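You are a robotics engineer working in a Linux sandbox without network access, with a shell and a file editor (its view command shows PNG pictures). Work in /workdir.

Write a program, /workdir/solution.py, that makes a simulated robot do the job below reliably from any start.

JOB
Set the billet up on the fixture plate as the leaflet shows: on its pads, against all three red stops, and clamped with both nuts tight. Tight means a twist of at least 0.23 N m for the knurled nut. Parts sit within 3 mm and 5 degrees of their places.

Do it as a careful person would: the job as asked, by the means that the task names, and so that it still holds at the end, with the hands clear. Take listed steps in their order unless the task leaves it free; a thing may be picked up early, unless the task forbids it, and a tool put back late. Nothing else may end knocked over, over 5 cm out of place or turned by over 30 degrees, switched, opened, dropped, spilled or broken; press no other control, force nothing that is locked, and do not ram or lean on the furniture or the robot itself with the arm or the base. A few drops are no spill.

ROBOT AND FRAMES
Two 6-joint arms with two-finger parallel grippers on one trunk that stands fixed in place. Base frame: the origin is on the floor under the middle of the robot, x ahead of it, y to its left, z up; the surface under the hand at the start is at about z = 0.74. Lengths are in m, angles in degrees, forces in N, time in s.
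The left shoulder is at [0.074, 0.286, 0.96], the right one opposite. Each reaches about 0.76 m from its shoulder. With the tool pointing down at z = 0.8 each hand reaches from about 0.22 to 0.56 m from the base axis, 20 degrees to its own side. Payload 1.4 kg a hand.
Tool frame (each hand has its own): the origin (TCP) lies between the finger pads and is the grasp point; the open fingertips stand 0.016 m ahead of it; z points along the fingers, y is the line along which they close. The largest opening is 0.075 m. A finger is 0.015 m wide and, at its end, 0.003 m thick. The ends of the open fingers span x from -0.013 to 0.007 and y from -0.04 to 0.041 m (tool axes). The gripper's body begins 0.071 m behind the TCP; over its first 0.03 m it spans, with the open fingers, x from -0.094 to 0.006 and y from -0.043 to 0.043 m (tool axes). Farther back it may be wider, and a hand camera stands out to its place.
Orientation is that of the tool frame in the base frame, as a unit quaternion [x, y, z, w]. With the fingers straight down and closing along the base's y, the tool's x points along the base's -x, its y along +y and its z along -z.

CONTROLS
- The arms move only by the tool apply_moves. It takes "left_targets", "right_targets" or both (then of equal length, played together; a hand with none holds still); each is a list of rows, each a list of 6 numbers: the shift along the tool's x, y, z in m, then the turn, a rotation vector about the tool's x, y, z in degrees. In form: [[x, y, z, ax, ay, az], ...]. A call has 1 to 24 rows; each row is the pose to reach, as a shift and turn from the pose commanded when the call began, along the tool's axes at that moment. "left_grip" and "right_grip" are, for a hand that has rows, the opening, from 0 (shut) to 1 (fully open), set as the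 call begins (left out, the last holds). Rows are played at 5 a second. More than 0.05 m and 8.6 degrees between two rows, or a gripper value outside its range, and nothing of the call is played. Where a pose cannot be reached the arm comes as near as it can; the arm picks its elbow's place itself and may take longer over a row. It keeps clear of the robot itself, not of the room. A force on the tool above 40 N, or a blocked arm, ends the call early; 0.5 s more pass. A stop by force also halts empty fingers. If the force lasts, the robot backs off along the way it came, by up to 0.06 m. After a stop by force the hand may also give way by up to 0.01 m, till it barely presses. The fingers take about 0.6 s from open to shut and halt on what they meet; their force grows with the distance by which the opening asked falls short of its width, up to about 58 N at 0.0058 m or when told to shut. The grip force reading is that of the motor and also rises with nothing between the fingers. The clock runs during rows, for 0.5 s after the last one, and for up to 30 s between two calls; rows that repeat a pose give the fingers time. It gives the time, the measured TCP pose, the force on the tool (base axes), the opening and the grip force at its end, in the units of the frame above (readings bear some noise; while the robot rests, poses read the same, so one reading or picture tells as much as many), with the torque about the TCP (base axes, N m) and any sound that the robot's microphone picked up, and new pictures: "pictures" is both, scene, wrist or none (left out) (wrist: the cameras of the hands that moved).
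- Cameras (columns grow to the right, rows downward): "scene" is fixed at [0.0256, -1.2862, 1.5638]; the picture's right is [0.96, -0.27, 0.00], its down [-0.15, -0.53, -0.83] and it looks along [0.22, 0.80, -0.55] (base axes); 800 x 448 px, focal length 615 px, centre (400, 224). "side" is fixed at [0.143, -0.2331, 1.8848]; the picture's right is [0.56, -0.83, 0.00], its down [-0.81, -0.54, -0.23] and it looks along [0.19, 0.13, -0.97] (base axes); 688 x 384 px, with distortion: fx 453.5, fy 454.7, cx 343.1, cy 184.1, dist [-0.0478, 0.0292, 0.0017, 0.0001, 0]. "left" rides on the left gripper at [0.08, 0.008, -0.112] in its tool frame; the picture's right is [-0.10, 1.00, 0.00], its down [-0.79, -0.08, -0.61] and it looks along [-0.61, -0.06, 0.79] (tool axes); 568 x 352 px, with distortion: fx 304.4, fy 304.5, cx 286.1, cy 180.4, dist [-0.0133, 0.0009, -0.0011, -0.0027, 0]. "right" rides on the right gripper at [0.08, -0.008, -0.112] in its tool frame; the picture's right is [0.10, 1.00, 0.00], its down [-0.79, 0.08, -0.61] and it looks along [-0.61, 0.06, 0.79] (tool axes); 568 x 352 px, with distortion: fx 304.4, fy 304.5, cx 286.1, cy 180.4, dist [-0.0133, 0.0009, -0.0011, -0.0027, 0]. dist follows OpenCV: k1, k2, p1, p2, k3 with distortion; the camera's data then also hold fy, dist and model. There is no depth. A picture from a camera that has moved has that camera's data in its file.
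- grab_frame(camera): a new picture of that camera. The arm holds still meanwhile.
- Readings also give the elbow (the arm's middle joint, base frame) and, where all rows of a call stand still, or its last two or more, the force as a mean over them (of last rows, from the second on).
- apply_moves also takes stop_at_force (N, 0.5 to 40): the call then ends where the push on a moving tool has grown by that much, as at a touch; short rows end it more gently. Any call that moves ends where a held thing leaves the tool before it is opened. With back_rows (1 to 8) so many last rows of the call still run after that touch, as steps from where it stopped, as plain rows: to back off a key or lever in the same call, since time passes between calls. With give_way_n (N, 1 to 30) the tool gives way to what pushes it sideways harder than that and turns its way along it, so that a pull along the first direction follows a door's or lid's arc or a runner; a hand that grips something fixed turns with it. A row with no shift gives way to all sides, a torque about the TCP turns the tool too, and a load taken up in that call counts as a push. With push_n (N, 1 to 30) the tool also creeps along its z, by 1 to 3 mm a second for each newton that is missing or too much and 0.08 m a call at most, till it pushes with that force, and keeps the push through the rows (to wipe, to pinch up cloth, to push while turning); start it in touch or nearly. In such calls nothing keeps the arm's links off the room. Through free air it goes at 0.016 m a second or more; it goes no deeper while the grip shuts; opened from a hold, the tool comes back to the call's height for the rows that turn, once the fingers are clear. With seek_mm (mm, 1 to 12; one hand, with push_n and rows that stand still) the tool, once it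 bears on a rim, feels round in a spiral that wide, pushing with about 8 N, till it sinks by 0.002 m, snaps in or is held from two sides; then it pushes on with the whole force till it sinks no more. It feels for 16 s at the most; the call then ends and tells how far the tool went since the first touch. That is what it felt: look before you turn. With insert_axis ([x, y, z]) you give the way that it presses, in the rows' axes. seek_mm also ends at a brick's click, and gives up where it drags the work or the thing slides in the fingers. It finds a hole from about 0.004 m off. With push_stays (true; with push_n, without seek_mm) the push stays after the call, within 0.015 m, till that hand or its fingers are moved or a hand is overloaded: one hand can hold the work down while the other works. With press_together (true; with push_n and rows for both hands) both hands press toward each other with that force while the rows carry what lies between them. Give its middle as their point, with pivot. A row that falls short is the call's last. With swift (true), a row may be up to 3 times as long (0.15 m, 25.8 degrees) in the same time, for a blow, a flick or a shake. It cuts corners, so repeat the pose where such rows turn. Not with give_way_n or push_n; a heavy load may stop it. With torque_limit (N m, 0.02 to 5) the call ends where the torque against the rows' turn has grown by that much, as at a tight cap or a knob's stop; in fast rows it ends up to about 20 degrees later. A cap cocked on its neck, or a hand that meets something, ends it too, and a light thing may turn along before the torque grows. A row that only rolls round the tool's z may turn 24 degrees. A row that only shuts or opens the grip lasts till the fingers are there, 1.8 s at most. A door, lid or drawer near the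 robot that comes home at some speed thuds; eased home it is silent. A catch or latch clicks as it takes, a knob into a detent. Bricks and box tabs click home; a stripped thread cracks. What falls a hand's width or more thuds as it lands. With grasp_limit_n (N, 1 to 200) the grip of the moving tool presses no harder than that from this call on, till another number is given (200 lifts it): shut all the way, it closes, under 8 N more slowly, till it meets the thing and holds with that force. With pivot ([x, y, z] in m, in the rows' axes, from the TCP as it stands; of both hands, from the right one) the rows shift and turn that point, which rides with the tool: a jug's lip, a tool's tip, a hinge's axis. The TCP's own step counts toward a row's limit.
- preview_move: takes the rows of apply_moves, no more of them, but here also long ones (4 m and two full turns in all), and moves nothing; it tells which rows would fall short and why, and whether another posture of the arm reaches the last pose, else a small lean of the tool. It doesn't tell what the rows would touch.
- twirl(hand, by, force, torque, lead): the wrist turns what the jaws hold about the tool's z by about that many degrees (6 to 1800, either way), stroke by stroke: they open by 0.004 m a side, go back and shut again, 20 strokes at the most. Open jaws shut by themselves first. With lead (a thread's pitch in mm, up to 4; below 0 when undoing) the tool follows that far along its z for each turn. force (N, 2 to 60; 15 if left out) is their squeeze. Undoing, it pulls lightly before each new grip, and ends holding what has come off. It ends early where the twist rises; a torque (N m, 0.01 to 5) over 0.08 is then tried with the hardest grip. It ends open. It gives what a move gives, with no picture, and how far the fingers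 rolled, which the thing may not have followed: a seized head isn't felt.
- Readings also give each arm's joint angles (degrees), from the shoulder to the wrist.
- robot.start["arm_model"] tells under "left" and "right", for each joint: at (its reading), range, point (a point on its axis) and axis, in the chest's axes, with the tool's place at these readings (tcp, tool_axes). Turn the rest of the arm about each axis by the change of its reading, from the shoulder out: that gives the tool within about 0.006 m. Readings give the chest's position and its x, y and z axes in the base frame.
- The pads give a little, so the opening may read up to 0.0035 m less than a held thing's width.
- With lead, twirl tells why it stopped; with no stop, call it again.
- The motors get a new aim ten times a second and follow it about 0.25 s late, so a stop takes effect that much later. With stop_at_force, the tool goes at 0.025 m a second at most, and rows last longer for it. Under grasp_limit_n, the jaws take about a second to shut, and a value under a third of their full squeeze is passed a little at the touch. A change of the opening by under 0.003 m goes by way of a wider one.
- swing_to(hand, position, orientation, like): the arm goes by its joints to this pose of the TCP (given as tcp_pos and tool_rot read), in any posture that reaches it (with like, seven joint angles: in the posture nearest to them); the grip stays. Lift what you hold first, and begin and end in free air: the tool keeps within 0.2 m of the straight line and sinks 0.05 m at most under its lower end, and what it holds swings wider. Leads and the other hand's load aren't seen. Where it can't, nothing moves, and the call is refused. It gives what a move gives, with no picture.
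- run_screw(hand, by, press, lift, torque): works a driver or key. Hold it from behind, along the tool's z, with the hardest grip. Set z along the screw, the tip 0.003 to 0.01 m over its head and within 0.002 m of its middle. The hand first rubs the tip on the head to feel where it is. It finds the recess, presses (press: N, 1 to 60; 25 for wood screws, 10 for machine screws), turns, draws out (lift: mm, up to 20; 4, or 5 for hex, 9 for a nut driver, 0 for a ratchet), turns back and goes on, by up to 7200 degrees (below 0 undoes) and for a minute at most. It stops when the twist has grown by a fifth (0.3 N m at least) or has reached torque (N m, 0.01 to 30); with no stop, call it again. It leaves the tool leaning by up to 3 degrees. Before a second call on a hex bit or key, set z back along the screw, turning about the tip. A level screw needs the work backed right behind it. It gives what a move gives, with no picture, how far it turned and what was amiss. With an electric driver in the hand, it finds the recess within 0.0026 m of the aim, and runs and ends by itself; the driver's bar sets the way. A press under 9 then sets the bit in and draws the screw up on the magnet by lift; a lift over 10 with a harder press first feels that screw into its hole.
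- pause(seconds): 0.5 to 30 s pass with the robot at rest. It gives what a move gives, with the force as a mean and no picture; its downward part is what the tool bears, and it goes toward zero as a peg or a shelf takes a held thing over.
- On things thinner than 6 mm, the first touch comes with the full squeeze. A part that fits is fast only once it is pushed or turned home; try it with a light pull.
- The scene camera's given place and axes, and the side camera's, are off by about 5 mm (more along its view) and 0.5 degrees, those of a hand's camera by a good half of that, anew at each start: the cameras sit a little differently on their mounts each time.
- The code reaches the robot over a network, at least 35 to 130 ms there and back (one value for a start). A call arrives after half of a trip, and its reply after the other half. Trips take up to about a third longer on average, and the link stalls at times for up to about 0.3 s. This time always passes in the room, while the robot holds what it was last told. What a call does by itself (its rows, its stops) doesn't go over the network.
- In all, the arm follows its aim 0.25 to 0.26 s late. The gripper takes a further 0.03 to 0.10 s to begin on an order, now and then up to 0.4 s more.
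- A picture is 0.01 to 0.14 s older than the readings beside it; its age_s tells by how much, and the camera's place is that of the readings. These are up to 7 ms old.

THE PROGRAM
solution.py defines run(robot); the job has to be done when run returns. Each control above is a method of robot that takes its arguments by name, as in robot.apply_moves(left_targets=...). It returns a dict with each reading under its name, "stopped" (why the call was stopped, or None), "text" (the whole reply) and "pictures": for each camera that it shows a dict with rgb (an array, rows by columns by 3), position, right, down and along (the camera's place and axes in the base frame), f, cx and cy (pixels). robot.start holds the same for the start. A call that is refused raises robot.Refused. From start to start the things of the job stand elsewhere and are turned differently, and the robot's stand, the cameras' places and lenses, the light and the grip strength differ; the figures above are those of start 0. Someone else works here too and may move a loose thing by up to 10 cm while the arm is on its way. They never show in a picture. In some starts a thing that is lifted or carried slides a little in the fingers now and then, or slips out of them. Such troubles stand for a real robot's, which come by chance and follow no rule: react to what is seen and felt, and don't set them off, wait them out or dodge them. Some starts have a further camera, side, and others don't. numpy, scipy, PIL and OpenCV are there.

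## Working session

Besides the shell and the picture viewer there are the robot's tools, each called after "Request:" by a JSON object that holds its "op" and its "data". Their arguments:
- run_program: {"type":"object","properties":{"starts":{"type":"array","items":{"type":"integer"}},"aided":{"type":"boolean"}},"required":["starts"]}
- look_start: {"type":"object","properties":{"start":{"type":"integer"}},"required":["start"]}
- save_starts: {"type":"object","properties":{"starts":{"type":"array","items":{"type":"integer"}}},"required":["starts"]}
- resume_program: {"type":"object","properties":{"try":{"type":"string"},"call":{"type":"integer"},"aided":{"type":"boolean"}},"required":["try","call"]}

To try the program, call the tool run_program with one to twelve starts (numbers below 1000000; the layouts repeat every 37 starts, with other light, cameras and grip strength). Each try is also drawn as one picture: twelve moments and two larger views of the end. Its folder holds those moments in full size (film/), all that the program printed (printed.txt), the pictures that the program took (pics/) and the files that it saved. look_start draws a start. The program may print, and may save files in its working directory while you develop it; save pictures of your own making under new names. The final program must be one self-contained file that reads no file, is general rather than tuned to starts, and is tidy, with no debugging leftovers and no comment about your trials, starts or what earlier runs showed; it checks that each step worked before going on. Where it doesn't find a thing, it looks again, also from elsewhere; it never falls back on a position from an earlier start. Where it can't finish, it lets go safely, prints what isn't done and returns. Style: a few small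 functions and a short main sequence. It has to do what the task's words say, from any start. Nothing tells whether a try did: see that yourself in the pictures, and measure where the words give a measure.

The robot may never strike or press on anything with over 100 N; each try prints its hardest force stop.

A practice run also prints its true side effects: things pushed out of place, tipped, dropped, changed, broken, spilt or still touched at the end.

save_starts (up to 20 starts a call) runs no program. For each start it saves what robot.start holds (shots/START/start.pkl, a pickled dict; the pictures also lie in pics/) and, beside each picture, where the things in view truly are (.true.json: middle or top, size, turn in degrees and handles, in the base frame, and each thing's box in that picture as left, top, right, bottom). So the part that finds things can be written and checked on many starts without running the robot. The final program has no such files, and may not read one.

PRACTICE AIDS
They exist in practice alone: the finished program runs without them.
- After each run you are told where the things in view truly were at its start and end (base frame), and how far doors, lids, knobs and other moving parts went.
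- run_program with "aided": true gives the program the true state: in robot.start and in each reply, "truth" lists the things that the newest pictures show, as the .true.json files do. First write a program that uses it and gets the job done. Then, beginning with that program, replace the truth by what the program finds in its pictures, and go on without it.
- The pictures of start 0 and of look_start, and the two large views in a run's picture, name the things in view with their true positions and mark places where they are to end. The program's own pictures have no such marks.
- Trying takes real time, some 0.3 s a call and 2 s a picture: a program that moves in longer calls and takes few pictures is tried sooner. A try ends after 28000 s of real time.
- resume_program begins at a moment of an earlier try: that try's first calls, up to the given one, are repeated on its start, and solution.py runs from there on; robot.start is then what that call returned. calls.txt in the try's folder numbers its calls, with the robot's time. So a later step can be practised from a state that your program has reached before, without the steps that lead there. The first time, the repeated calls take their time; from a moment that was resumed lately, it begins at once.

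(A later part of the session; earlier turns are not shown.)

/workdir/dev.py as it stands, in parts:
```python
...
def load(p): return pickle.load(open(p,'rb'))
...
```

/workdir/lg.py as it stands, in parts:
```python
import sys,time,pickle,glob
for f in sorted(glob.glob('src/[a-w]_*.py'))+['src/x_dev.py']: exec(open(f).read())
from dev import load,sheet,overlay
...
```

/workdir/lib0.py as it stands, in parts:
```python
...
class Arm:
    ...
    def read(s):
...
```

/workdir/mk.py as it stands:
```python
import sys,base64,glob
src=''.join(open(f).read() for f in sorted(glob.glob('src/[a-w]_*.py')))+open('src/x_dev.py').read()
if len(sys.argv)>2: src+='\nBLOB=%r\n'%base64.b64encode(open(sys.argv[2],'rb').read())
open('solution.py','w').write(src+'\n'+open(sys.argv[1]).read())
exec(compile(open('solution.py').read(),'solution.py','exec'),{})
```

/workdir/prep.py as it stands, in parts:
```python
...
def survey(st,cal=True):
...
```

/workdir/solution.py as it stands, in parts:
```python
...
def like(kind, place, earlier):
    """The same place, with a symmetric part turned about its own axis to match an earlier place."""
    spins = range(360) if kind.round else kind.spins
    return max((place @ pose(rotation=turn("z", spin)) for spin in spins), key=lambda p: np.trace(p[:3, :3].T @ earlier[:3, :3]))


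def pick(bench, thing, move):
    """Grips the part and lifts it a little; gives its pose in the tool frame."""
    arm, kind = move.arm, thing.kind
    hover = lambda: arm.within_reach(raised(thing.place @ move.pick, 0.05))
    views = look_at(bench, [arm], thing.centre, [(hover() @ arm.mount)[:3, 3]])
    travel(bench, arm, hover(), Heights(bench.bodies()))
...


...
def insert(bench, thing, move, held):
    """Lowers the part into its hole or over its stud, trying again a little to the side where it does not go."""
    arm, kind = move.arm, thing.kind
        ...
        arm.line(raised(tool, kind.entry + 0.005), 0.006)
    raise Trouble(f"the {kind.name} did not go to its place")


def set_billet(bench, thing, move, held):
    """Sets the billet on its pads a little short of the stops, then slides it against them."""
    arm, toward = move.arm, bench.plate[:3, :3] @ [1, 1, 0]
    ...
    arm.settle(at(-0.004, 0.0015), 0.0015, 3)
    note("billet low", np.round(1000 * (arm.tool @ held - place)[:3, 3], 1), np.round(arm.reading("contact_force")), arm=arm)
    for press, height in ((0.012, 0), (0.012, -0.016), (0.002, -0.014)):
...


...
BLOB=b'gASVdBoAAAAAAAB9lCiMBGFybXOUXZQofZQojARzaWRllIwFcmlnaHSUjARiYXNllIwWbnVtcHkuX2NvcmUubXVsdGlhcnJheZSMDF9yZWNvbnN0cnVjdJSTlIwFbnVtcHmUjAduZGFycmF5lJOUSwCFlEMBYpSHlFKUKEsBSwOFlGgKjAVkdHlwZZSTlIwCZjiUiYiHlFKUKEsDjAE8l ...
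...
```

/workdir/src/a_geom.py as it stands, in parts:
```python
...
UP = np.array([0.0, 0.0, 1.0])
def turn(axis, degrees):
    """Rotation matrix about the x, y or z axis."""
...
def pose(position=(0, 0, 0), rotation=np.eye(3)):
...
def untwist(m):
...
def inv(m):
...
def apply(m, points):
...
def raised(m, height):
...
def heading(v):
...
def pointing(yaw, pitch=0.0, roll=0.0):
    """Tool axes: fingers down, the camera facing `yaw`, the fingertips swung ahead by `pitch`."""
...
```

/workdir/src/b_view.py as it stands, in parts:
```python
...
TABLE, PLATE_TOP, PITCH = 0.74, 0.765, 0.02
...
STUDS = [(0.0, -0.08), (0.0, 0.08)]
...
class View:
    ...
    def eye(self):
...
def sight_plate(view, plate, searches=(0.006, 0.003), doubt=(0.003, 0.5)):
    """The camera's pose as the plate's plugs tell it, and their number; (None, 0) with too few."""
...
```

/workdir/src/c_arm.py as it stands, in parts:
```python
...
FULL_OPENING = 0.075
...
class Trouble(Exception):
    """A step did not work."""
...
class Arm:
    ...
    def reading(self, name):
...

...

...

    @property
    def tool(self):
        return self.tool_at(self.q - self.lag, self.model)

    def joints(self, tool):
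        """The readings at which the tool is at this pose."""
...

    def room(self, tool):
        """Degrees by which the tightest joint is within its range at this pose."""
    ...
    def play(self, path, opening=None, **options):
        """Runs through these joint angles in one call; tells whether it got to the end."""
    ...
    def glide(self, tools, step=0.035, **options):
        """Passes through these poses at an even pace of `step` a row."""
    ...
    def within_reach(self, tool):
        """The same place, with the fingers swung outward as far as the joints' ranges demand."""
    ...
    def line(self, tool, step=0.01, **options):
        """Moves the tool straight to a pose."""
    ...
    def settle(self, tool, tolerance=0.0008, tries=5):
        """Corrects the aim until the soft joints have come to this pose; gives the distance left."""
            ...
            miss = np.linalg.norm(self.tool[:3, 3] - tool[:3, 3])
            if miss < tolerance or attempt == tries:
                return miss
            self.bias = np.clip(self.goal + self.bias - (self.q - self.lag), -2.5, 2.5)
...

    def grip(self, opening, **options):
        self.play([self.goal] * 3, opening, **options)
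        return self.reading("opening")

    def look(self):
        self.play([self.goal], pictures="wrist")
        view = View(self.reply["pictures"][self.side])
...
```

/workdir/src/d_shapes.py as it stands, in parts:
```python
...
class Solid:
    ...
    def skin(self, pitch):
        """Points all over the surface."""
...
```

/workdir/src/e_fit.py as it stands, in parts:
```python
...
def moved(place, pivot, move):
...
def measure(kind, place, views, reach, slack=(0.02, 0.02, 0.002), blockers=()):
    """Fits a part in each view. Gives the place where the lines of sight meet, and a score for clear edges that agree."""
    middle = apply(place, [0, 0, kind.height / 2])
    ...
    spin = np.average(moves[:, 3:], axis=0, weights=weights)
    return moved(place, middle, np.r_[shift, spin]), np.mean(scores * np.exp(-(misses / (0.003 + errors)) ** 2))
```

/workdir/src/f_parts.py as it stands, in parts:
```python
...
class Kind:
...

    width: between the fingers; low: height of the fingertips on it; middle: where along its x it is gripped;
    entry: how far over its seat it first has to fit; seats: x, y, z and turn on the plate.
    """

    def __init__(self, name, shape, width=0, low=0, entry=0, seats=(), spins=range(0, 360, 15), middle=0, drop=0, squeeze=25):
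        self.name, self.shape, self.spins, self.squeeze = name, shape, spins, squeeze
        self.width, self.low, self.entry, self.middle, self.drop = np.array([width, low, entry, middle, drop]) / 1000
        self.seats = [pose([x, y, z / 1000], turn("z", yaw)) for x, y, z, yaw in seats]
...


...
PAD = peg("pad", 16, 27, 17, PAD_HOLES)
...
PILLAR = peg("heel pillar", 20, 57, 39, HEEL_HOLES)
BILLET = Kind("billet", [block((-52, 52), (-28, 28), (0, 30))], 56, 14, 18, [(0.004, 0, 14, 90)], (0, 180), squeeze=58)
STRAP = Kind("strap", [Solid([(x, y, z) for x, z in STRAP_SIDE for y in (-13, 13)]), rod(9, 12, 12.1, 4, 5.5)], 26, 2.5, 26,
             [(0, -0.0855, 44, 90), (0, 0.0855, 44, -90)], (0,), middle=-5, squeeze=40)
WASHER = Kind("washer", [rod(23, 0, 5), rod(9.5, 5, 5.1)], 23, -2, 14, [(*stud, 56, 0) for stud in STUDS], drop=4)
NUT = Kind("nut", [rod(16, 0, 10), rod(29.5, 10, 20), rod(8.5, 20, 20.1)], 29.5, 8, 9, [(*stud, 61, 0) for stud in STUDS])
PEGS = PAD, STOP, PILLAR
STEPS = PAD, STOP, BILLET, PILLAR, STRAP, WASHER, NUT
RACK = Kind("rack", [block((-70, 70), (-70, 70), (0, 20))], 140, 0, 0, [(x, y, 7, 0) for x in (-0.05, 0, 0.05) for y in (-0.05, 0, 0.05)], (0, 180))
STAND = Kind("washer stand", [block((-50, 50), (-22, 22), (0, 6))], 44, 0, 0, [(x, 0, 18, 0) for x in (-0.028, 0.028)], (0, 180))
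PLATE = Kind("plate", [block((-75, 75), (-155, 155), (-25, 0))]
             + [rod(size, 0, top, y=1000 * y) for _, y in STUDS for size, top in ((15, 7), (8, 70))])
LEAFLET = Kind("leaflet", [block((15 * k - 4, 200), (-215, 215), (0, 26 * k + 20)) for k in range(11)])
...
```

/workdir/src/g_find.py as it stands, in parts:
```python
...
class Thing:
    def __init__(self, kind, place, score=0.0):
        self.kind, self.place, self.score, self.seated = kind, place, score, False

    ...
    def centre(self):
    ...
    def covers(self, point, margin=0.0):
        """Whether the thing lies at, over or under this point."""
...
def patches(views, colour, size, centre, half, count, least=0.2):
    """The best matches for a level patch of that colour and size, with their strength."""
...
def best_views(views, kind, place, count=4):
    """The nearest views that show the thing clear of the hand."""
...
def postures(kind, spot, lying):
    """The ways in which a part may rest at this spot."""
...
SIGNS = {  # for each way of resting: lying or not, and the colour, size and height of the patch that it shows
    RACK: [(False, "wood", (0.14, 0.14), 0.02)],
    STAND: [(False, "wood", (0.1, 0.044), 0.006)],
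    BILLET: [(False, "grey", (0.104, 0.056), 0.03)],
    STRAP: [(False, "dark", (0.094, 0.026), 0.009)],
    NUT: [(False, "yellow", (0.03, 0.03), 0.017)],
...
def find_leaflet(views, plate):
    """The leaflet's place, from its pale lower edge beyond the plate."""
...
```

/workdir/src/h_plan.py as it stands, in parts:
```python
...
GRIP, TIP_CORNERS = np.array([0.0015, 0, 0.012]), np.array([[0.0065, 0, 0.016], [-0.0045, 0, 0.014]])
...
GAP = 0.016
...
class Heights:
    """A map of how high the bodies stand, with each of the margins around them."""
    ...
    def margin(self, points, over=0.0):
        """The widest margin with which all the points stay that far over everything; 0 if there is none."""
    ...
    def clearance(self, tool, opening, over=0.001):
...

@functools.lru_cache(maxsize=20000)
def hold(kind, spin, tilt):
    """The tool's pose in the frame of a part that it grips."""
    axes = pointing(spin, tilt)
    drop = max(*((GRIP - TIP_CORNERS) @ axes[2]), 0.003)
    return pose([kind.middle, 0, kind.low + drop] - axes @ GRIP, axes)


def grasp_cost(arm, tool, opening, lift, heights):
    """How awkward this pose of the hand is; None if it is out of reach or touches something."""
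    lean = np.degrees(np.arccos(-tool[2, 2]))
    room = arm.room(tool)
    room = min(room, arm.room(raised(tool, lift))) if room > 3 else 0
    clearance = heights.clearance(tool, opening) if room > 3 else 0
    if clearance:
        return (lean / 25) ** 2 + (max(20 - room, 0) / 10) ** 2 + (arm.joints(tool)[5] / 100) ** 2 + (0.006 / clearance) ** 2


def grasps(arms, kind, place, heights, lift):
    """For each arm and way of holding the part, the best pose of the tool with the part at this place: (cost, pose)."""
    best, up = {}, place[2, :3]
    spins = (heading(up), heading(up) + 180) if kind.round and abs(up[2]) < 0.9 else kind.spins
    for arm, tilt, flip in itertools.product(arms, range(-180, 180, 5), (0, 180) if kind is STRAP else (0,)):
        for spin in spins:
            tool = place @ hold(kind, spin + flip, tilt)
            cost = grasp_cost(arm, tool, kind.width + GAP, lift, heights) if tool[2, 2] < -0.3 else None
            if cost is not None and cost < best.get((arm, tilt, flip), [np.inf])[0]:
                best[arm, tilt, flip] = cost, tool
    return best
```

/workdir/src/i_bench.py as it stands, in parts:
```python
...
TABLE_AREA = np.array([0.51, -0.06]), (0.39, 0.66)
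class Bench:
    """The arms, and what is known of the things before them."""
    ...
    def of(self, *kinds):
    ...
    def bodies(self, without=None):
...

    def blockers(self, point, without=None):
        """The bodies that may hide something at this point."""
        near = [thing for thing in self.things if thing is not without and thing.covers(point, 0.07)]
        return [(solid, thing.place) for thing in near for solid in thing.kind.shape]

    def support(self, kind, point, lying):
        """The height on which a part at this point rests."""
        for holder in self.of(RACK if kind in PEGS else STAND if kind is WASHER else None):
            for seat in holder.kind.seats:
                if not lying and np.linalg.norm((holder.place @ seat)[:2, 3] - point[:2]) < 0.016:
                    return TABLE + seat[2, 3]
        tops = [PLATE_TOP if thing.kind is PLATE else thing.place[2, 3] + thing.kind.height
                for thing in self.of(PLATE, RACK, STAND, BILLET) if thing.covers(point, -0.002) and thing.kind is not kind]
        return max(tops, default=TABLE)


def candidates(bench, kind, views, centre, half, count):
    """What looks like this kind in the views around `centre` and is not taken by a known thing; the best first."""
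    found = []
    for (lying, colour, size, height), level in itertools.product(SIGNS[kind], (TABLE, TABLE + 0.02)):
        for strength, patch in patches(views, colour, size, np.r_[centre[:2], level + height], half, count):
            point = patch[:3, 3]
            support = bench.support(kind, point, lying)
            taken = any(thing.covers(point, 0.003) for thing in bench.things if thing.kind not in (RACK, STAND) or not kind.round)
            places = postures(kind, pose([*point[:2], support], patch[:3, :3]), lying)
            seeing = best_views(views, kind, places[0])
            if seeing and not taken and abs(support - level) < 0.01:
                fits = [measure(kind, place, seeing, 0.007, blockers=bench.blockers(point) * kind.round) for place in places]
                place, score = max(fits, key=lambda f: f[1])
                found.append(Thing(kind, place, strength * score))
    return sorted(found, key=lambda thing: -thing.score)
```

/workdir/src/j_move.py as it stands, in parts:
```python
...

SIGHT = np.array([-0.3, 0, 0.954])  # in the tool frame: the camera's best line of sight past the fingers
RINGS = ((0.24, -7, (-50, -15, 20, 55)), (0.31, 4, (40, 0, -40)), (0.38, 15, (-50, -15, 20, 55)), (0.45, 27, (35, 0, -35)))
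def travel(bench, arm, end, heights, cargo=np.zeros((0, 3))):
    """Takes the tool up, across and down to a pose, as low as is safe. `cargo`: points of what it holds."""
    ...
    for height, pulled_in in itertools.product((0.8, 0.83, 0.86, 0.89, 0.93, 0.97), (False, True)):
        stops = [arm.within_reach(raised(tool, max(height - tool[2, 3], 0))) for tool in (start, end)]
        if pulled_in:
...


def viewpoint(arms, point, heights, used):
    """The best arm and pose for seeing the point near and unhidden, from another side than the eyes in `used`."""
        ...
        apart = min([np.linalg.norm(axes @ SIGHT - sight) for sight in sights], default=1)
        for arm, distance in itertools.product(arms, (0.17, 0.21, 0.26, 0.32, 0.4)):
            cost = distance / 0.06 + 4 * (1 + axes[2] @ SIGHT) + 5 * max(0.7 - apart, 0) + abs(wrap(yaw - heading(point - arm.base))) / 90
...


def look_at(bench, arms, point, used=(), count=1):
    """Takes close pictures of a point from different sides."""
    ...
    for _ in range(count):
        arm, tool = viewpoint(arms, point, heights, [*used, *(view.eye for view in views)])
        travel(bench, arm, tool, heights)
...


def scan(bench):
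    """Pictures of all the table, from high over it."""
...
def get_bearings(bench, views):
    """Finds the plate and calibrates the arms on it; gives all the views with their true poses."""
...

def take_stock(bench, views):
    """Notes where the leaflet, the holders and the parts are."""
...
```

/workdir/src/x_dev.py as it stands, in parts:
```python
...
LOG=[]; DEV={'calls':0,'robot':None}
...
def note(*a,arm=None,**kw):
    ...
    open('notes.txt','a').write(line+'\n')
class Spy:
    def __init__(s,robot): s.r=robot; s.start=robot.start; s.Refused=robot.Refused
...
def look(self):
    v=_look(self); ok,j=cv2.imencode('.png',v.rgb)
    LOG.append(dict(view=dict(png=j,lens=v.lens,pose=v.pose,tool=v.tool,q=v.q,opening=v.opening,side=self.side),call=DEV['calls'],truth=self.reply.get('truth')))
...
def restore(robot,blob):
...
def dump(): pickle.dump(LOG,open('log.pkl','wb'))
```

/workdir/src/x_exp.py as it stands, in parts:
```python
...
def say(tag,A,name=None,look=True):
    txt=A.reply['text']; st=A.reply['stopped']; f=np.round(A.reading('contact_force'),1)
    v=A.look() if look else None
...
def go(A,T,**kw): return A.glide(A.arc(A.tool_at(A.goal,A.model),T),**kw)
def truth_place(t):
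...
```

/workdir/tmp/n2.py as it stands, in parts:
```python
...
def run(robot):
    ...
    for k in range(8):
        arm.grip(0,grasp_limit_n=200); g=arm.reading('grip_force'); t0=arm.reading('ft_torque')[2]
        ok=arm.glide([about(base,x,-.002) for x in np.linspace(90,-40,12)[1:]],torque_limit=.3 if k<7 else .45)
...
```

```bash
cd /workdir
python - <<'E'
s=open('src/e_fit.py').read()
s=s.replace("return moved(place, middle, np.r_[shift, spin]), np.mean(scores * np.exp(-(misses / (0.003 + errors)) ** 2))","return moved(place, middle, np.r_[shift, spin]), scores * np.exp(-(misses / (0.003 + errors)) ** 2)")
s=s.replace("and a score for clear edges that agree.","and each view's score for clear edges there.")
open('src/e_fit.py','w').write(s)

s=open('src/g_find.py').read()
s=s.replace("self.kind, self.place, self.score, self.seated = kind, place, score, False","self.kind, self.place, self.score, self.seated = kind, place, score, False")
open('src/g_find.py','w').write(s)

s=open('src/h_plan.py').read()
i=s.index('@functools.lru_cache(maxsize=20000)')
s=s[:i]+'''@functools.lru_cache(maxsize=20000)
def hold(kind, spin, tilt, along):
    """The tool's pose in the frame of a part that it grips."""
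    axes = pointing(spin, tilt)
    tips = max(*((GRIP - TIP_CORNERS) @ axes[2]), 0.003)
    return pose([along / 1000, 0, kind.low + tips] - axes @ GRIP, axes)


class Grasp:
    """A pose of an arm's tool at a part, with the widest gap for which there is room; cost is None if it cannot be."""

    def __init__(self, arm, tool, width, lift, heights):
        self.arm, self.tool, self.cost = arm, tool, None
        if tool[2, 2] < -0.3 and (room := arm.room(tool)) > 3 and arm.room(raised(tool, lift)) > 2:
            for gap, extra in ((GAP, 0), (GAP / 2, 3)):
                self.opening = min(width + gap, FULL_OPENING)
                if clearance := heights.clearance(tool, self.opening):
                    lean, roll = np.degrees(np.arccos(-tool[2, 2])), arm.joints(tool)[5]
                    self.cost = (lean / 25) ** 2 + (max(20 - room, 0) / 10) ** 2 + (roll / 100) ** 2 + (0.006 / clearance) ** 2 + extra
                    break


def grasps(arms, kind, place, heights, lift):
    """The best grasp of a part at this place, for each arm and way of holding it."""
    best, up = {}, place[2, :3]
    spins = (heading(up), heading(up) + 180) if kind.round and abs(up[2]) < 0.9 else kind.spins
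    tilts = range(-55, 75, 5) if up[2] > 0.9 else range(-180, 180, 5)
    for way in itertools.product(arms, tilts, (0, 180) if kind is STRAP else (0,), kind.along):
        arm, tilt, flip, along = way
        for spin in spins:
            grasp = Grasp(arm, place @ hold(kind, spin + flip, tilt, along), kind.width, lift, heights)
            if grasp.cost is not None:
                grasp.cost += 1.5 * (along != kind.along[0])
                if way not in best or grasp.cost < best[way].cost:
                    best[way] = grasp
    return best


def pickups(bench, thing):
    """The grasps of a thing where it is. The billet may be met a little askew: it lines up as the fingers shut."""
    heights, best = Heights(bench.bodies(thing)), {}
    for yaw, roll in itertools.product((0, -8, 8, -14, 14), (0, -6, 6, -11, 11)) if thing.kind is BILLET else [(0, 0)]:
        askew = moved(thing.place, thing.centre, np.r_[0, 0, 0, thing.place[:3, :3] @ [roll, 0, yaw]])
        for way, grasp in grasps(bench.arms, thing.kind, raised(askew, thing.kind.drop * (thing.place[2, 3] < TABLE + 0.01)), heights, 0.02).items():
            grasp.cost += (yaw / 7) ** 2 + (roll / 5) ** 2
            grasp.opening = FULL_OPENING if thing.kind is BILLET else grasp.opening
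            if way not in best or grasp.cost < best[way].cost:
                best[way] = grasp
    return best


def rests(bench, thing):
    """Places where a part may be put down to be gripped anew, each with its cost."""
    kind, heights, spots = thing.kind, Heights(bench.bodies(thing)), []
    ring = np.array([turn("z", a)[0] * r for a in range(0, 360, 15) for r in (0.01, 0.025, 0.035 if kind.round else 0.05)])
    grid = [np.array([x, y, TABLE]) for x in bench.plate[0, 3] + np.arange(-0.125, 0.16, 0.025) for y in np.arange(-0.45, 0.46, 0.025)]
    for spot in sorted(grid, key=lambda p: sum(np.linalg.norm(p - arm.base) ** 4 for arm in bench.arms)):
        if heights.margin(spot + ring, -0.001) >= 0.006 and all(np.linalg.norm(spot - other) > 0.09 for other in spots):
            spots.append(spot)
    turned = [pose(spot, turn("z", yaw)) for spot in spots[:8] for yaw in range(0, 360, 30)]
    places = [(6 if kind in PEGS else 3, place) for place in (turned[::12] if kind.round else turned)]
    if kind in PEGS:
        holes = [bench.plate @ seat for peg_kind in PEGS for seat in peg_kind.seats]
        places += [(3, hole) for hole in holes if heights.margin(raised(hole, 0.015)[None, :3, 3]) >= 0.01]
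    if kind.round and thing.place[2, 2] < 0.9:
        places += [(3, postures(kind, spot, True)[0]) for spot in turned]
        places += [(5, postures(kind, raised(spot, 0.002) @ pose(rotation=turn("y", 20)), True)[0]) for spot in turned]
    return places


class Move:
    """One carrying of a thing to a place; pick and put are the tool's poses on it at the two ends."""

    def __init__(self, thing, pick, place, put):
        self.thing, self.arm, self.origin, self.place = thing, pick.arm, thing.place, place
        self.pick, self.put = inv(thing.place) @ pick.tool, inv(raised(place, thing.kind.drop)) @ put.tool
        self.openings, self.cost = (pick.opening, put.opening), pick.cost + put.cost


def first_move(bench, thing, starts, seat, ends):
    """The first move on the cheapest route of a thing to a seat, straight or by way of rests."""
    kind, onward = thing.kind, {way: (grasp.cost, seat, grasp) for way, grasp in ends.items()}
    cheapest = lambda ways: min([(ways[w].cost + onward[w][0], w) for w in ways if w in onward], key=lambda c: c[0], default=(np.inf, None))
    if cheapest(starts)[0] > 9:
        heights = Heights(bench.bodies(thing))
        stops = [(cost, place, grasps(bench.arms, kind, raised(place, kind.drop), heights, 0.02)) for cost, place in rests(bench, thing)]
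        for cost, place, ways in stops * 3:
            cost += cheapest(ways)[0]
            onward.update({w: (cost + g.cost, place, g) for w, g in ways.items() if cost + g.cost < onward.get(w, [np.inf])[0]})
    cost, way = cheapest(starts)
    if way is None:
        return None
    note("plan", kind.name, way[0].side, way[1:], round(starts[way].cost, 1), round(cost, 1), "direct" if onward[way][1] is seat else np.round(onward[way][1][:3, [3, 2]].T, 2).tolist())
    return Move(thing, starts[way], *onward[way][1:])


def plan(bench, kind, seats, doubt):
    """Pairs the loose parts of a kind with the free seats, and gives the next move. `doubt` varies the choice."""
    things, heights, random = bench.loose(kind), Heights(bench.bodies()), np.random.default_rng(doubt)
    starts = [pickups(bench, thing) for thing in things]
    for grasp in (grasp for ways in starts for grasp in ways.values()):
        grasp.cost += random.uniform(0, min(doubt, 4))
    near = lambda seat: next((thing for thing in things if thing.covers(seat[:3, 3], 0.004)), None)
    ends = [grasps(bench.arms, kind, raised(seat, kind.drop), Heights(bench.bodies(near(seat))), kind.entry + 0.008) for seat in seats]
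    cost = lambda i, j: min([starts[i][way].cost + ends[j][way].cost for way in starts[i] if way in ends[j]], default=99)
    order = min(itertools.permutations(range(len(seats)), len(things)), key=lambda p: sum(cost(*pair) for pair in enumerate(p)))
    for i, j in sorted(enumerate(order), key=lambda pair: (cost(*pair) < 9, cost(*pair))):
        if near(seats[j]) in (None, things[i]) and (move := first_move(bench, things[i], starts[i], seats[j], ends[j])):
            move.last = move.place is seats[j]
            return move
    raise Trouble(f"no way was found to carry the {kind.name}")
'''
s=s.replace("things, heights, random = bench.loose(kind), Heights(bench.bodies()), np","things, random = bench.loose(kind), np")
open('src/h_plan.py','w').write(s)

s=open('src/f_parts.py').read()
s=s.replace("middle=0, drop=0","along=(0,), drop=0").replace("self.spins, self.squeeze = name, shape, spins, squeeze","self.spins, self.along, self.squeeze = name, shape, spins, along, squeeze")
s=s.replace("self.middle, self.drop = np.array([width, low, entry, middle, drop])","self.drop = np.array([width, low, entry, drop])").replace("middle=-5","along=(-3, -28, 22)").replace("middle: where along its x it is gripped;","along: where on its x it may be gripped;")
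s=s.replace("seats: x, y, z and turn on the plate.","drop: how far over its seat it is let go;\n    seats: x, y, z and turn on the plate; spins: the turns that leave it the same.")
s=s.replace("squeeze=58","squeeze=200").replace("[(*stud, 61, 0) for stud in STUDS])","[(*stud, 61, 0) for stud in STUDS], squeeze=200)")
open('src/f_parts.py','w').write(s)

s=open('src/i_bench.py').read()
s=s.replace('''    @property
    def plate''','''    def loose(self, kind):
        return [thing for thing in self.of(kind) if not thing.seated]

    def free_seats(self, kind):
        seats = [self.plate @ seat for seat in kind.seats]
        return [seat for seat in seats if not any(thing.seated and thing.covers(seat[:3, 3]) for thing in self.of(kind))]

    @property
    def plate''')
i=s.index('    def support(')
s=s[:i]+'''    def support(self, kind, point, lying):
        """The height on which a part at this point rests."""
        seats = [self.plate @ seat for other in (PEGS if kind in PEGS else [kind] * (kind in STEPS)) for seat in other.seats]
        seats = [(seat, 0.005) for seat in seats]
        seats += [(holder.place @ seat, 0.014) for holder in self.of(RACK if kind in PEGS else STAND if kind is WASHER else None) for seat in holder.kind.seats]
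        for seat, reach in seats:
            if not lying and np.linalg.norm(seat[:2, 3] - point[:2]) < reach:
                return seat[2, 3]
        under = [thing for thing in self.of(PLATE, RACK, STAND, BILLET) if thing.covers(point, -0.002) and kind in STEPS and thing.kind is not kind]
        return max([PLATE_TOP if thing.kind is PLATE else thing.place[2, 3] + thing.kind.height for thing in under], default=TABLE)


def candidates(bench, kind, views, centre, half, count, on_plate=False):
    """What looks like this kind in the views around `centre` and is no other known thing; the best first."""
    found = []
    others = [thing for thing in bench.things if (thing.kind is not kind or thing.seated) and thing.score >= 0
              and not (thing.kind in (RACK, STAND) and kind.round) and not (on_plate and thing.kind in (PLATE, BILLET))]
    for (lying, colour, size, height), level in itertools.product(SIGNS[kind], TABLE + np.arange(5 if on_plate else 2) * 0.02):
        for strength, patch in patches(views, colour, size, np.r_[centre[:2], level + height], half, count):
            point = patch[:3, 3]
            support = bench.support(kind, point, lying)
            places = postures(kind, pose([*point[:2], support], patch[:3, :3]), lying)
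            if abs(support - level) < 0.012 and not any(thing.covers(point, 0.003) for thing in others):
                if seeing := best_views(views, kind, places[0]):
                    fits = [measure(kind, place, seeing, 0.007, blockers=bench.blockers(point, kind) * kind.round) for place in places]
                    place, scores = max(fits, key=lambda f: f[1].mean())
                    found.append(Thing(kind, place, strength * scores.mean()))
    return sorted(found, key=lambda thing: -thing.score)


def take_stock(bench, kind, views, centre, half, on_plate=False):
    """Brings what is known of one kind up to date with these views."""
    wanted = len(bench.free_seats(kind)) if kind in STEPS else 1
    known = bench.loose(kind)
    for thing in known:
        if seeing := best_views(views, kind, thing.place):
            thing.score = min(thing.score, 0.7 * measure(kind, thing.place, seeing, 0.008, blockers=bench.blockers(thing.centre, kind))[1].max())
    found = candidates(bench, kind, views, centre, half, wanted + (8 if kind.round else 2), on_plate) if wanted else []
    bench.things = [thing for thing in bench.things if thing not in known]
    for thing in sorted(known + found, key=lambda t: -t.score):
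        if len(bench.loose(kind)) < wanted and thing.score > 0.25 and not any(other.covers(thing.centre, 0.006) for other in bench.loose(kind)):
            bench.things.append(thing)
'''
s=s.replace('''    def blockers(self, point, without=None):
        """The bodies that may hide something at this point."""
        near = [thing for thing in self.things if thing is not without and thing.covers(point, 0.07)]
''','''    def blockers(self, point, kind):
        """The bodies that may hide a part of this kind at this point."""
        near = [thing for thing in self.things if thing.kind is not kind and thing.covers(point, 0.07)]
''').replace(" and thing.score >= 0\n","\n")
open('src/i_bench.py','w').write(s)

s=open('src/j_move.py').read()
s=s.replace("SIGHT = np.array([-0.3, 0, 0.954])","SIGHT = np.array([-0.34, 0, 0.94])")
s=s.replace("stops = [arm.within_reach(raised(tool, max(height - tool[2, 3], 0))) for tool in (start, end)]","stops = [arm.within_reach(raised(tool, max(z - tool[2, 3], 0))) for tool, z in ((start, max(height, min(end[2, 3], 0.93))), (end, height))]")
s=s.replace("def viewpoint(arms, point, heights, used):","def viewpoint(arms, point, heights, used, nearest):").replace("(0.17, 0.21, 0.26, 0.32, 0.4)","nearest + np.array([0, 0.04, 0.09, 0.15, 0.23])")
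s=s.replace("def look_at(bench, arms, point, used=(), count=1):","def look_at(bench, arms, point, nearest, count=1, used=()):").replace("[*used, *(view.eye for view in views)])","[*used, *(view.eye for view in views)], nearest)")
i=s.index('def take_stock')
s=s[:i]+'''def survey(bench):
    """Finds the plate, the leaflet, the holders and the parts."""
    views = get_bearings(bench, scan(bench))
    bench.things.append(find_leaflet(views, bench.plate))
    for kind in SIGNS:
        take_stock(bench, kind, views, *TABLE_AREA)


def search(bench, kind, point=None):
    """Looks for missing parts: around the point, then wider, then over all the table."""
    def complete(least):
        return sum(thing.score > least for thing in bench.loose(kind)) >= len(bench.free_seats(kind))

    views = []
    for offsets in ([(0, 0)] * 3, [(-0.08, 0), (0, 0.11), (0.08, 0), (0, -0.11)]) if point is not None else ():
        for offset in offsets:
            views += look_at(bench, bench.arms, np.r_[point[:2] + offset, PLATE_TOP + 0.03], 0.26, used=[view.eye for view in views[-2:]])
        for other in (RACK, STAND, kind):
            take_stock(bench, other, views, point, (0.18, 0.2), other is kind)
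        note("search", len(views), [(round(t.score, 2), np.round(t.centre, 3), round(t.place[2, 2], 1)) for t in bench.loose(kind)])
        if complete(0.55):
            return
    views += scan(bench)
    for other in (RACK, STAND, kind):
        take_stock(bench, other, views, *TABLE_AREA, other is kind)
    note("search all", [(round(t.score, 2), np.round(t.centre, 3), round(t.place[2, 2], 1)) for t in bench.loose(kind)])
'''
open('src/j_move.py','w').write(s)
E
cat > src/k_do.py <<'E'


# ---------------------------------------------------------------- picking and placing

NUDGES = [(0, 0), (0, 0), (1, 0), (-1, 0), (0, 0), (2, 0), (-2, 0), (0, 0.8), (0, -0.8), (3.2, 0), (-3.2, 0), (4.5, 0), (-4.5, 0)]


def like(kind, place, earlier):
    """The same place, with a symmetric part turned about its own axis to match an earlier place."""
    spins = range(360) if kind.round else kind.spins
    return max((place @ pose(rotation=turn("z", spin)) for spin in spins), key=lambda p: np.trace(p[:3, :3].T @ earlier[:3, :3]))


def study(bench, arms, thing, used=()):
    """Close views of a thing; a long one is seen from farther and from two sides."""
    return look_at(bench, arms, thing.centre, *((0.17, 1) if thing.kind.round else (0.27, 2)), used)


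def refine(bench, thing, views):
    """Corrects a thing's place from views, of which the last has to show it there."""
    place, scores = measure(thing.kind, thing.place, views, 0.005, blockers=bench.blockers(thing.centre, thing.kind))
    note("refine", np.round(scores, 2), np.round(1000 * (place - thing.place)[:3, 3], 1), arm=views[-1].arm, kind=thing.kind, place=place)
    if scores[-1] < 0.45:
        raise Trouble(f"the {thing.kind.name} is no longer where it was")
    thing.place = place


def approach(bench, move):
    """Brings the open hand over the part, and finds that again. Gives the views, or None if it lies otherwise than planned."""
    arm, thing = move.arm, move.thing
    hover = lambda: arm.within_reach(raised(thing.place @ move.pick, 0.05))
    views = study(bench, [arm], thing, [(hover() @ arm.mount)[:3, 3]])
    travel(bench, arm, hover(), Heights(bench.bodies()))
    views.append(arm.look())
    found = candidates(bench, thing.kind, views, thing.centre, (0.024, 0.024), 2, bench.of(PLATE)[0].covers(thing.centre))
    note("approach", [(round(f.score, 2), np.round(1000 * (f.centre - thing.centre), 1)) for f in found[:2]])
    if found and found[0].score > 0.45:
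        thing.place, thing.score = like(thing.kind, found[0].place, thing.place), found[0].score
    refine(bench, thing, views)
    change = untwist(inv(move.origin) @ thing.place)
    if np.linalg.norm(change[3:]) < 20 and Grasp(arm, thing.place @ move.pick, move.openings[0] - GAP, 0.02, Heights(bench.bodies(thing))).cost is not None:
        return views
    return None


def pick(bench, move, views):
    """Grips the part and lifts it a little; gives its pose in the tool frame."""
    arm, thing, kind = move.arm, move.thing, move.thing.kind
    tool = lambda: thing.place @ move.pick
    arm.line(arm.within_reach(raised(tool(), kind.height - kind.low + 0.014)), opening=move.openings[0])
    arm.settle(arm.target, 0.002, 2)
    arm.line(tool(), 0.006)
    arm.settle(tool(), 0.0015, 3)
    refine(bench, thing, views + [arm.look()])
    arm.settle(tool(), 0.0012, 3)
    shift = apply(inv(arm.tool) @ tool(), GRIP) - GRIP
    arm.grip(0, grasp_limit_n=kind.squeeze)
    note("gripped", arm.reading("opening"), np.round(1000 * shift, 1), arm=arm)
    if not arm.holds(kind.width) or not arm.line(arm.within_reach(raised(arm.target, kind.entry + 0.014)), 0.006):
        raise Trouble(f"the {kind.name} was not picked up")
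    return pose(shift * [1, 0, 1]) @ inv(move.put)


def on_plate(bench, view):
    """The shift that takes a place on the plate to where this view has it."""
    camera, plugs = sight_plate(view, bench.plate)
    note("plugs", plugs)
    return np.eye(4) if camera is None else view.pose @ inv(camera)


def line_up(bench, move, held):
    """Looks at the held part and the plate. Gives the part's pose in the tool frame and its place as this arm has it."""
    arm, kind = move.arm, move.thing.kind
    view = arm.look()
    if not arm.holds(kind.width):
        raise Trouble(f"the {kind.name} slipped out of the fingers")
    place = pose((on_plate(bench, view) @ move.place)[:3, 3], move.place[:3, :3])
    seen, scores = measure(kind, view.tool @ held, [view], 0.005, (0.003,) * 3)
    note("line up", np.round(1000 * (place - move.place)[:3, 3], 1), np.round(scores, 2), np.round(1000 * (inv(view.tool) @ seen - held)[:3, 3], 1), arm=arm, kind=kind, place=seen, seat=place, before=view.tool @ held)
    return inv(view.tool) @ seen if scores[0] > 0.5 else held, place


def insert(bench, move, held):
    """Lowers the part into its hole or over its stud, trying again a little to the side where it does not go."""
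    arm, kind = move.arm, move.thing.kind
    arm.settle(raised(move.place @ inv(held), kind.entry + 0.006), 0.002, 2)
    for ahead, aside in NUDGES:
        if ahead == aside == 0:
            held, place = line_up(bench, move, held)
        tool = place @ inv(held)
        tool[:3, 3] += 0.0015 * (ahead * np.cross(tool[:3, 1], UP) + aside * tool[:3, 1])
        miss = arm.settle(raised(tool, kind.entry + 0.003), 0.0007)
        arm.line(raised(tool, kind.drop - 0.004), 0.004)
        if not arm.holds(kind.width):
            raise Trouble(f"the {kind.name} slipped out of the fingers")
        note("insert", ahead, aside, round(1000 * miss, 1), np.round(1000 * (arm.tool @ held - place)[:3, 3], 1), np.round(arm.reading("contact_force")), arm=arm)
        if start_thread(bench, move, tool, place) if kind is NUT else arm.tool[2, 3] - tool[2, 3] < kind.entry - 0.006:
            arm.settle(raised(tool, 0.006 if kind is NUT else kind.drop - 0.0005), 0.0012, 3)
            return
        arm.line(raised(tool, kind.entry + 0.006), 0.006)
    raise Trouble(f"the {kind.name} did not go to its place")


def set_billet(bench, move, held):
    """Sets the billet on its pads a little short of the stops, then slides it against them."""
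    arm, toward = move.arm, bench.plate[:3, :3] @ [1, 1, 0]
    arm.settle(raised(move.place @ inv(held), BILLET.entry + 0.008), 0.002, 3)
    held, place = line_up(bench, move, held)
    at = lambda press, height: pose(press * toward + height * UP) @ place @ inv(held)
    arm.settle(at(-0.006, BILLET.entry + 0.006), 0.0015, 3)
    arm.line(at(-0.006, 0.003), 0.004)
    arm.settle(at(-0.005, 0.0015), 0.0015, 3)
    note("billet low", np.round(1000 * (arm.tool @ held - place)[:3, 3], 1), np.round(arm.reading("contact_force")), arm=arm)
    for press, height in ((0.02, -0.002), (0.02, -0.016), (0.005, -0.014)):
        arm.line(at(press, height), 0.003)
        note("billet", np.round(1000 * (arm.tool @ held - place)[:3, 3], 1), np.round(arm.reading("contact_force")), arm=arm)


def set_down(arm, tool):
    """Lowers what the hand holds onto a level place."""
    arm.settle(raised(tool, 0.012), 0.002, 2)
    arm.line(raised(tool, -0.003), 0.004)
    arm.settle(raised(tool, -0.001), 0.0015, 3)


def let_go(arm, opening):
    arm.grip(opening)
    arm.line(arm.within_reach(raised(arm.tool, 0.05)), 0.008)


def check_seat(bench, move):
    """Looks whether the part has come to its place, and notes where it is."""
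    thing = move.thing
    views = [move.arm.look()] if thing.kind.round else study(bench, [move.arm], thing)
    for view in views:
        view.pose = inv(on_plate(bench, view)) @ view.pose
    refine(bench, thing, views)
    miss = untwist(inv(move.place) @ thing.place)
    note("check", np.round(miss * [1e3, 1e3, 1e3, 1, 1, 1], 1))
    if move.last and np.abs(miss[:2]).max() < (0.002 if thing.kind is BILLET else 0.0026) and abs(miss[5]) < 3:
        thing.place, thing.seated = move.place, True


def carry(bench, move):
    """Takes one part to its seat or to a rest on the way there."""
    arm, thing, kind = move.arm, move.thing, move.thing.kind
    views = approach(bench, move)
    if views is None:
        return
    held = pick(bench, move, views)
    cargo = apply(held, np.concatenate([solid.skin(0.008) for solid in kind.shape]))
    travel(bench, arm, arm.within_reach(raised(move.place @ inv(held), kind.entry + 0.018)), Heights(bench.bodies(thing)), cargo)
    if not bench.of(PLATE)[0].covers(move.place[:3, 3]):
        set_down(arm, raised(move.place, kind.drop) @ inv(held))
    else:
        (set_billet if kind is BILLET else insert)(bench, move, held)
    thing.place = raised(move.place, 0.006 * (kind is NUT and move.last))
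    let_go(arm, move.openings[1])
    check_seat(bench, move)


def put_back(bench, move):
    """Frees the hand after a mishap: what it still holds goes back to where it came from."""
    arm, thing = move.arm, move.thing
    if arm.holds(thing.kind.width):
        tool, cargo = thing.place @ move.pick, apply(inv(move.put), np.concatenate([solid.skin(0.008) for solid in thing.kind.shape]))
        travel(bench, arm, arm.within_reach(raised(tool, 0.03)), Heights(bench.bodies(thing)), cargo)
        set_down(arm, tool)
    let_go(arm, max(move.openings[0], arm.reading("opening")))


def set_all(bench, kind):
    """Brings a part of this kind to each of its seats, looking and trying again after a mishap."""
    mishaps = 0
    for _ in range(6 + 4 * len(kind.seats)):
        if not (seats := bench.free_seats(kind)):
            return
        checkpoint(bench)
        move = None
        try:
            if not bench.loose(kind):
                search(bench, kind)
            move = plan(bench, kind, seats, mishaps)
            carry(bench, move)
            if kind is NUT and move.thing.seated:
                tighten(bench, move.thing)
        except Trouble as trouble:
            note("TROUBLE", trouble)
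            mishaps += 1
            if move is None:
                search(bench, kind)
                continue
            where = move.arm.tool[:3, 3]
            put_back(bench, move)
            move.thing.score = 0
            search(bench, kind, where)
    if bench.free_seats(kind):
        raise Trouble(f"a {kind.name} is not in its place")


# ---------------------------------------------------------------- the nuts

TIGHT = 0.5  # N m: twice what the job asks, as the joints' friction shows in the reading


def about(tool, axis, degrees):
    return moved(tool, axis, np.r_[np.zeros(5), degrees])


def strokes(arm, tool, axis, heights):
    """The poses through which the hand can turn a nut clockwise, around this one."""
    free = lambda pose_: Grasp(arm, pose_, NUT.width, 0.01, heights).cost is not None
    back, ahead = (list(itertools.takewhile(free, (about(tool, axis, way * a) for a in range(5, 90, 5)))) for way in (1, -1))
    return back[::-1] + [tool] + ahead


def start_thread(bench, move, tool, place):
    """Turns the nut onto the end of the stud, and tries with a light pull whether it has taken."""
    arm = move.arm
    poses = strokes(arm, raised(tool, 0.001), place[:3, 3], Heights(bench.bodies(move.thing)))
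    middle = min(range(len(poses)), key=lambda k: np.abs(poses[k] - tool).sum())
    arm.glide(poses[middle::-1])
    arm.glide(poses)
    low = arm.tool[2, 3]
    arm.line(raised(poses[-1], 0.022), 0.006)
    rise = arm.tool[2, 3] - low
    note("thread", 5 * len(poses), round(1000 * rise, 1), np.round(arm.reading("contact_force")), arm=arm)
    if rise > 0.006:
        arm.glide([raised(pose_, 0.016) for pose_ in poses[:middle:-1]] + [raised(tool, 0.016)])
        return False
    tool[:] = poses[-1]
    return True


def tighten(bench, nut):
    """Turns a nut down, stroke by stroke, until the twist has twice stopped the hand."""
    heights, axis = Heights(bench.bodies(nut)), nut.place[:3, 3]
    choices = [(grasp, strokes(grasp.arm, grasp.tool, axis, heights)) for grasp in grasps(bench.arms, NUT, raised(nut.place, 0.002), heights, 0.01).values()]
    grasp, poses = max(choices, key=lambda c: len(c[1]) / (3 + c[0].cost))
    arm, stops, turned = grasp.arm, 0, 0
    travel(bench, arm, arm.within_reach(raised(grasp.tool, 0.04)), heights)
    shift = apply(on_plate(bench, arm.look()), axis) - axis
    poses = [pose(shift) @ tool for tool in poses]
    arm.line(pose(shift) @ grasp.tool, 0.006, opening=NUT.width + GAP)
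    note("tighten", arm.side, round(np.degrees(np.arccos(-grasp.tool[2, 2]))), 5 * len(poses))
    while stops < 2 and turned < 3000:
        now = min(range(len(poses)), key=lambda k: np.abs(poses[k] - arm.tool).sum())
        arm.glide(poses[now::-1])
        arm.settle(poses[0], 0.0015, 3)
        arm.grip(0, grasp_limit_n=NUT.squeeze)
        if not arm.holds(NUT.width):
            break
        stops = 0 if arm.glide(poses, torque_limit=TIGHT) else stops + 1
        turned += 5 * len(poses) - 5
        note("stroke", turned, stops, np.round(1000 * (arm.tool - poses[-1])[:3, 3], 1), arm.reading("ft_torque"), arm.reading("opening"))
        arm.grip(NUT.width + GAP)
    let_go(arm, NUT.width + GAP)
    note("tight", stops, turned)
    check_seat(bench, Move(nut, grasp, nut.place, grasp))
E
python - <<'E'
s=open('src/c_arm.py').read()
s=s.replace('''        self.play([self.goal] * 3, opening, **options)
        return self.reading("opening")
''','''        self.play([self.goal] * 3, opening, **options)

    def holds(self, width):
        return -0.0045 < self.reading("opening") - width < 0.002 and self.reading("grip_force") > 5
''')
s=s.replace('''            if miss < tolerance or attempt == tries:
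''','''            log(settle=attempt, side=self.side, err=self.goal * 0 + goal - (self.q - self.lag), cmd=self.goal + self.bias, q=self.q, miss=(self.tool - tool)[:3, 3], tol=tolerance)
            if miss < tolerance or attempt == tries:
''')
open('src/c_arm.py','w').write(s)
s=open('src/h_plan.py').read()
s=s.replace("self.openings, self.cost = (pick.opening, put.opening), pick.cost + put.cost","self.openings, self.last = (pick.opening, put.opening), False")
open('src/h_plan.py','w').write(s)
s=open('src/x_dev.py').read()
s=s.replace("class Spy:","def log(**kw): LOG.append(dict(kw,call=DEV['calls']))\nclass Spy:")
s=s.replace("cv2.imencode('.png',v.rgb)","cv2.imencode('.jpg',v.rgb,[cv2.IMWRITE_JPEG_QUALITY,97,cv2.IMWRITE_JPEG_SAMPLING_FACTOR,cv2.IMWRITE_JPEG_SAMPLING_FACTOR_444])")
open('src/x_dev.py','w').write(s)
E
cat > tmp/r1.py <<'E'
def run(robot):
    robot=Spy(robot); t0=time.time()
    bench=restore(robot,BLOB) if 'BLOB' in globals() else Bench(robot)
    try:
        if not bench.of(PLATE):
            survey(bench)
            note('stock',[len(a.sightings) for a in bench.arms],*[t.kind.name[:3]+'%.2f'%t.score for t in bench.things[2:]])
        for kind in STEPS: set_all(bench,kind)
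        for arm in bench.arms: travel(bench,arm,arm.home,Heights(bench.bodies()))
        print('done')
    except Exception as e:
        note('END',traceback.format_exc()); print(traceback.format_exc()[-300:] if not isinstance(e,Trouble) else e)
    checkpoint(bench); print(DEV['calls'],round(time.time()-t0),round(time.process_time())); dump()
E
python mk.py tmp/r1.py && cat > tmp/p3.py <<'E'
from lg import *
exec(open('src/x_exp.py').read().split('def truth_place')[1].join(['def truth_place','']))
import json
def checkpoint(b): pass
def layout(st):
    T={}
    for f in glob.glob(f'shots/{st}/pics/*.true.json'):
        for t in json.load(open(f))['things']: T[t['name'],tuple(t['centre'])]=t
    class Rb: start=load(f'shots/{st}/start.pkl')
    B=Bench(Rb); p=load('tmp/plates.pkl')[st]; P=pose([p[0],p[1],PLATE_TOP])
    B.things+=[Thing(PLATE,P),Thing(LEAFLET,P@pose([.29,-.03,-.025]))]+[Thing(*truth_place(t)) for t in T.values()]
    return B
for st,kinds in ((0,[PAD]),(9,[PAD]),(7,[STRAP]),(17,[PILLAR,STRAP]),(2,[BILLET]),(23,[BILLET,PILLAR]),(26,[BILLET]),(27,[BILLET]),(28,[BILLET]),(31,[BILLET])):
    B=layout(st); print('==',st); t0=time.time()
    for K in STEPS:
        if K not in kinds:
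            for t,s in zip(B.of(K),B.free_seats(K)): t.place,t.seated=s,True
            continue
        for n in range(7):
            if not B.free_seats(K): break
            try: m=plan(B,K,B.free_seats(K),0)
            except Trouble as e: print(e); break
            m.thing.place=m.place; m.thing.seated=m.last
            if K is BILLET: print('   skew',untwist(inv(m.put)@m.pick)[3:])
    print(round(time.time()-t0),'s')
E
python - < tmp/p3.py
```

```text
== 0
plan pad left (-90, 0, 0) 0.4 12.0 [[0.3, 0.29, 0.75], [-0.5, -0.87, 0.0]]
plan pad right (0, 0, 0) 0.1 0.4 direct
plan pad left (10, 0, 0) 0.3 0.7 direct
plan pad right (-40, 0, 0) 5.0 8.4 direct
22 s
== 9
plan pad left (140, 0, 0) 3.0 18.5 [[0.33, 0.31, 0.75], [0.5, 0.87, 0.0]]
plan pad left (5, 0, 0) 0.2 0.4 direct
plan pad left (0, 0, 0) 0.1 0.7 direct
plan pad left (50, 0, 0) 2.8 6.9 direct
18 s
== 7
plan strap right (0, 180, -3) 0.2 0.5 direct
plan strap right (0, 180, -3) 0.2 1.2 direct
1 s
== 17
plan heel pillar left (20, 0, 0) 1.1 2.2 direct
plan heel pillar right (-50, 0, 0) 2.9 7.3 direct
plan strap right (0, 180, -3) 0.3 0.6 direct
plan strap right (-5, 180, -3) 0.4 1.6 direct
2 s
== 2
plan billet right (20, 0, 0) 4.9 6.8 direct
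   skew [ 58.75  -9.02 161.41]
0 s
== 23
no way was found to carry the billet
plan heel pillar right (0, 0, 0) 0.1 0.5 direct
no way was found to carry the heel pillar
9 s
== 26
plan billet right (5, 0, 0) 2.3 4.9 direct
   skew [-5.98  0.    0.52]
1 s
== 27
plan billet right (30, 0, 0) 5.2 8.1 direct
   skew [-9.2   0.   -3.93]
0 s
== 28
no way was found to carry the billet
2 s
== 31
plan billet right (40, 0, 0) 16.6 20.6 direct
   skew [-8.43  0.    7.07]
2 s
```

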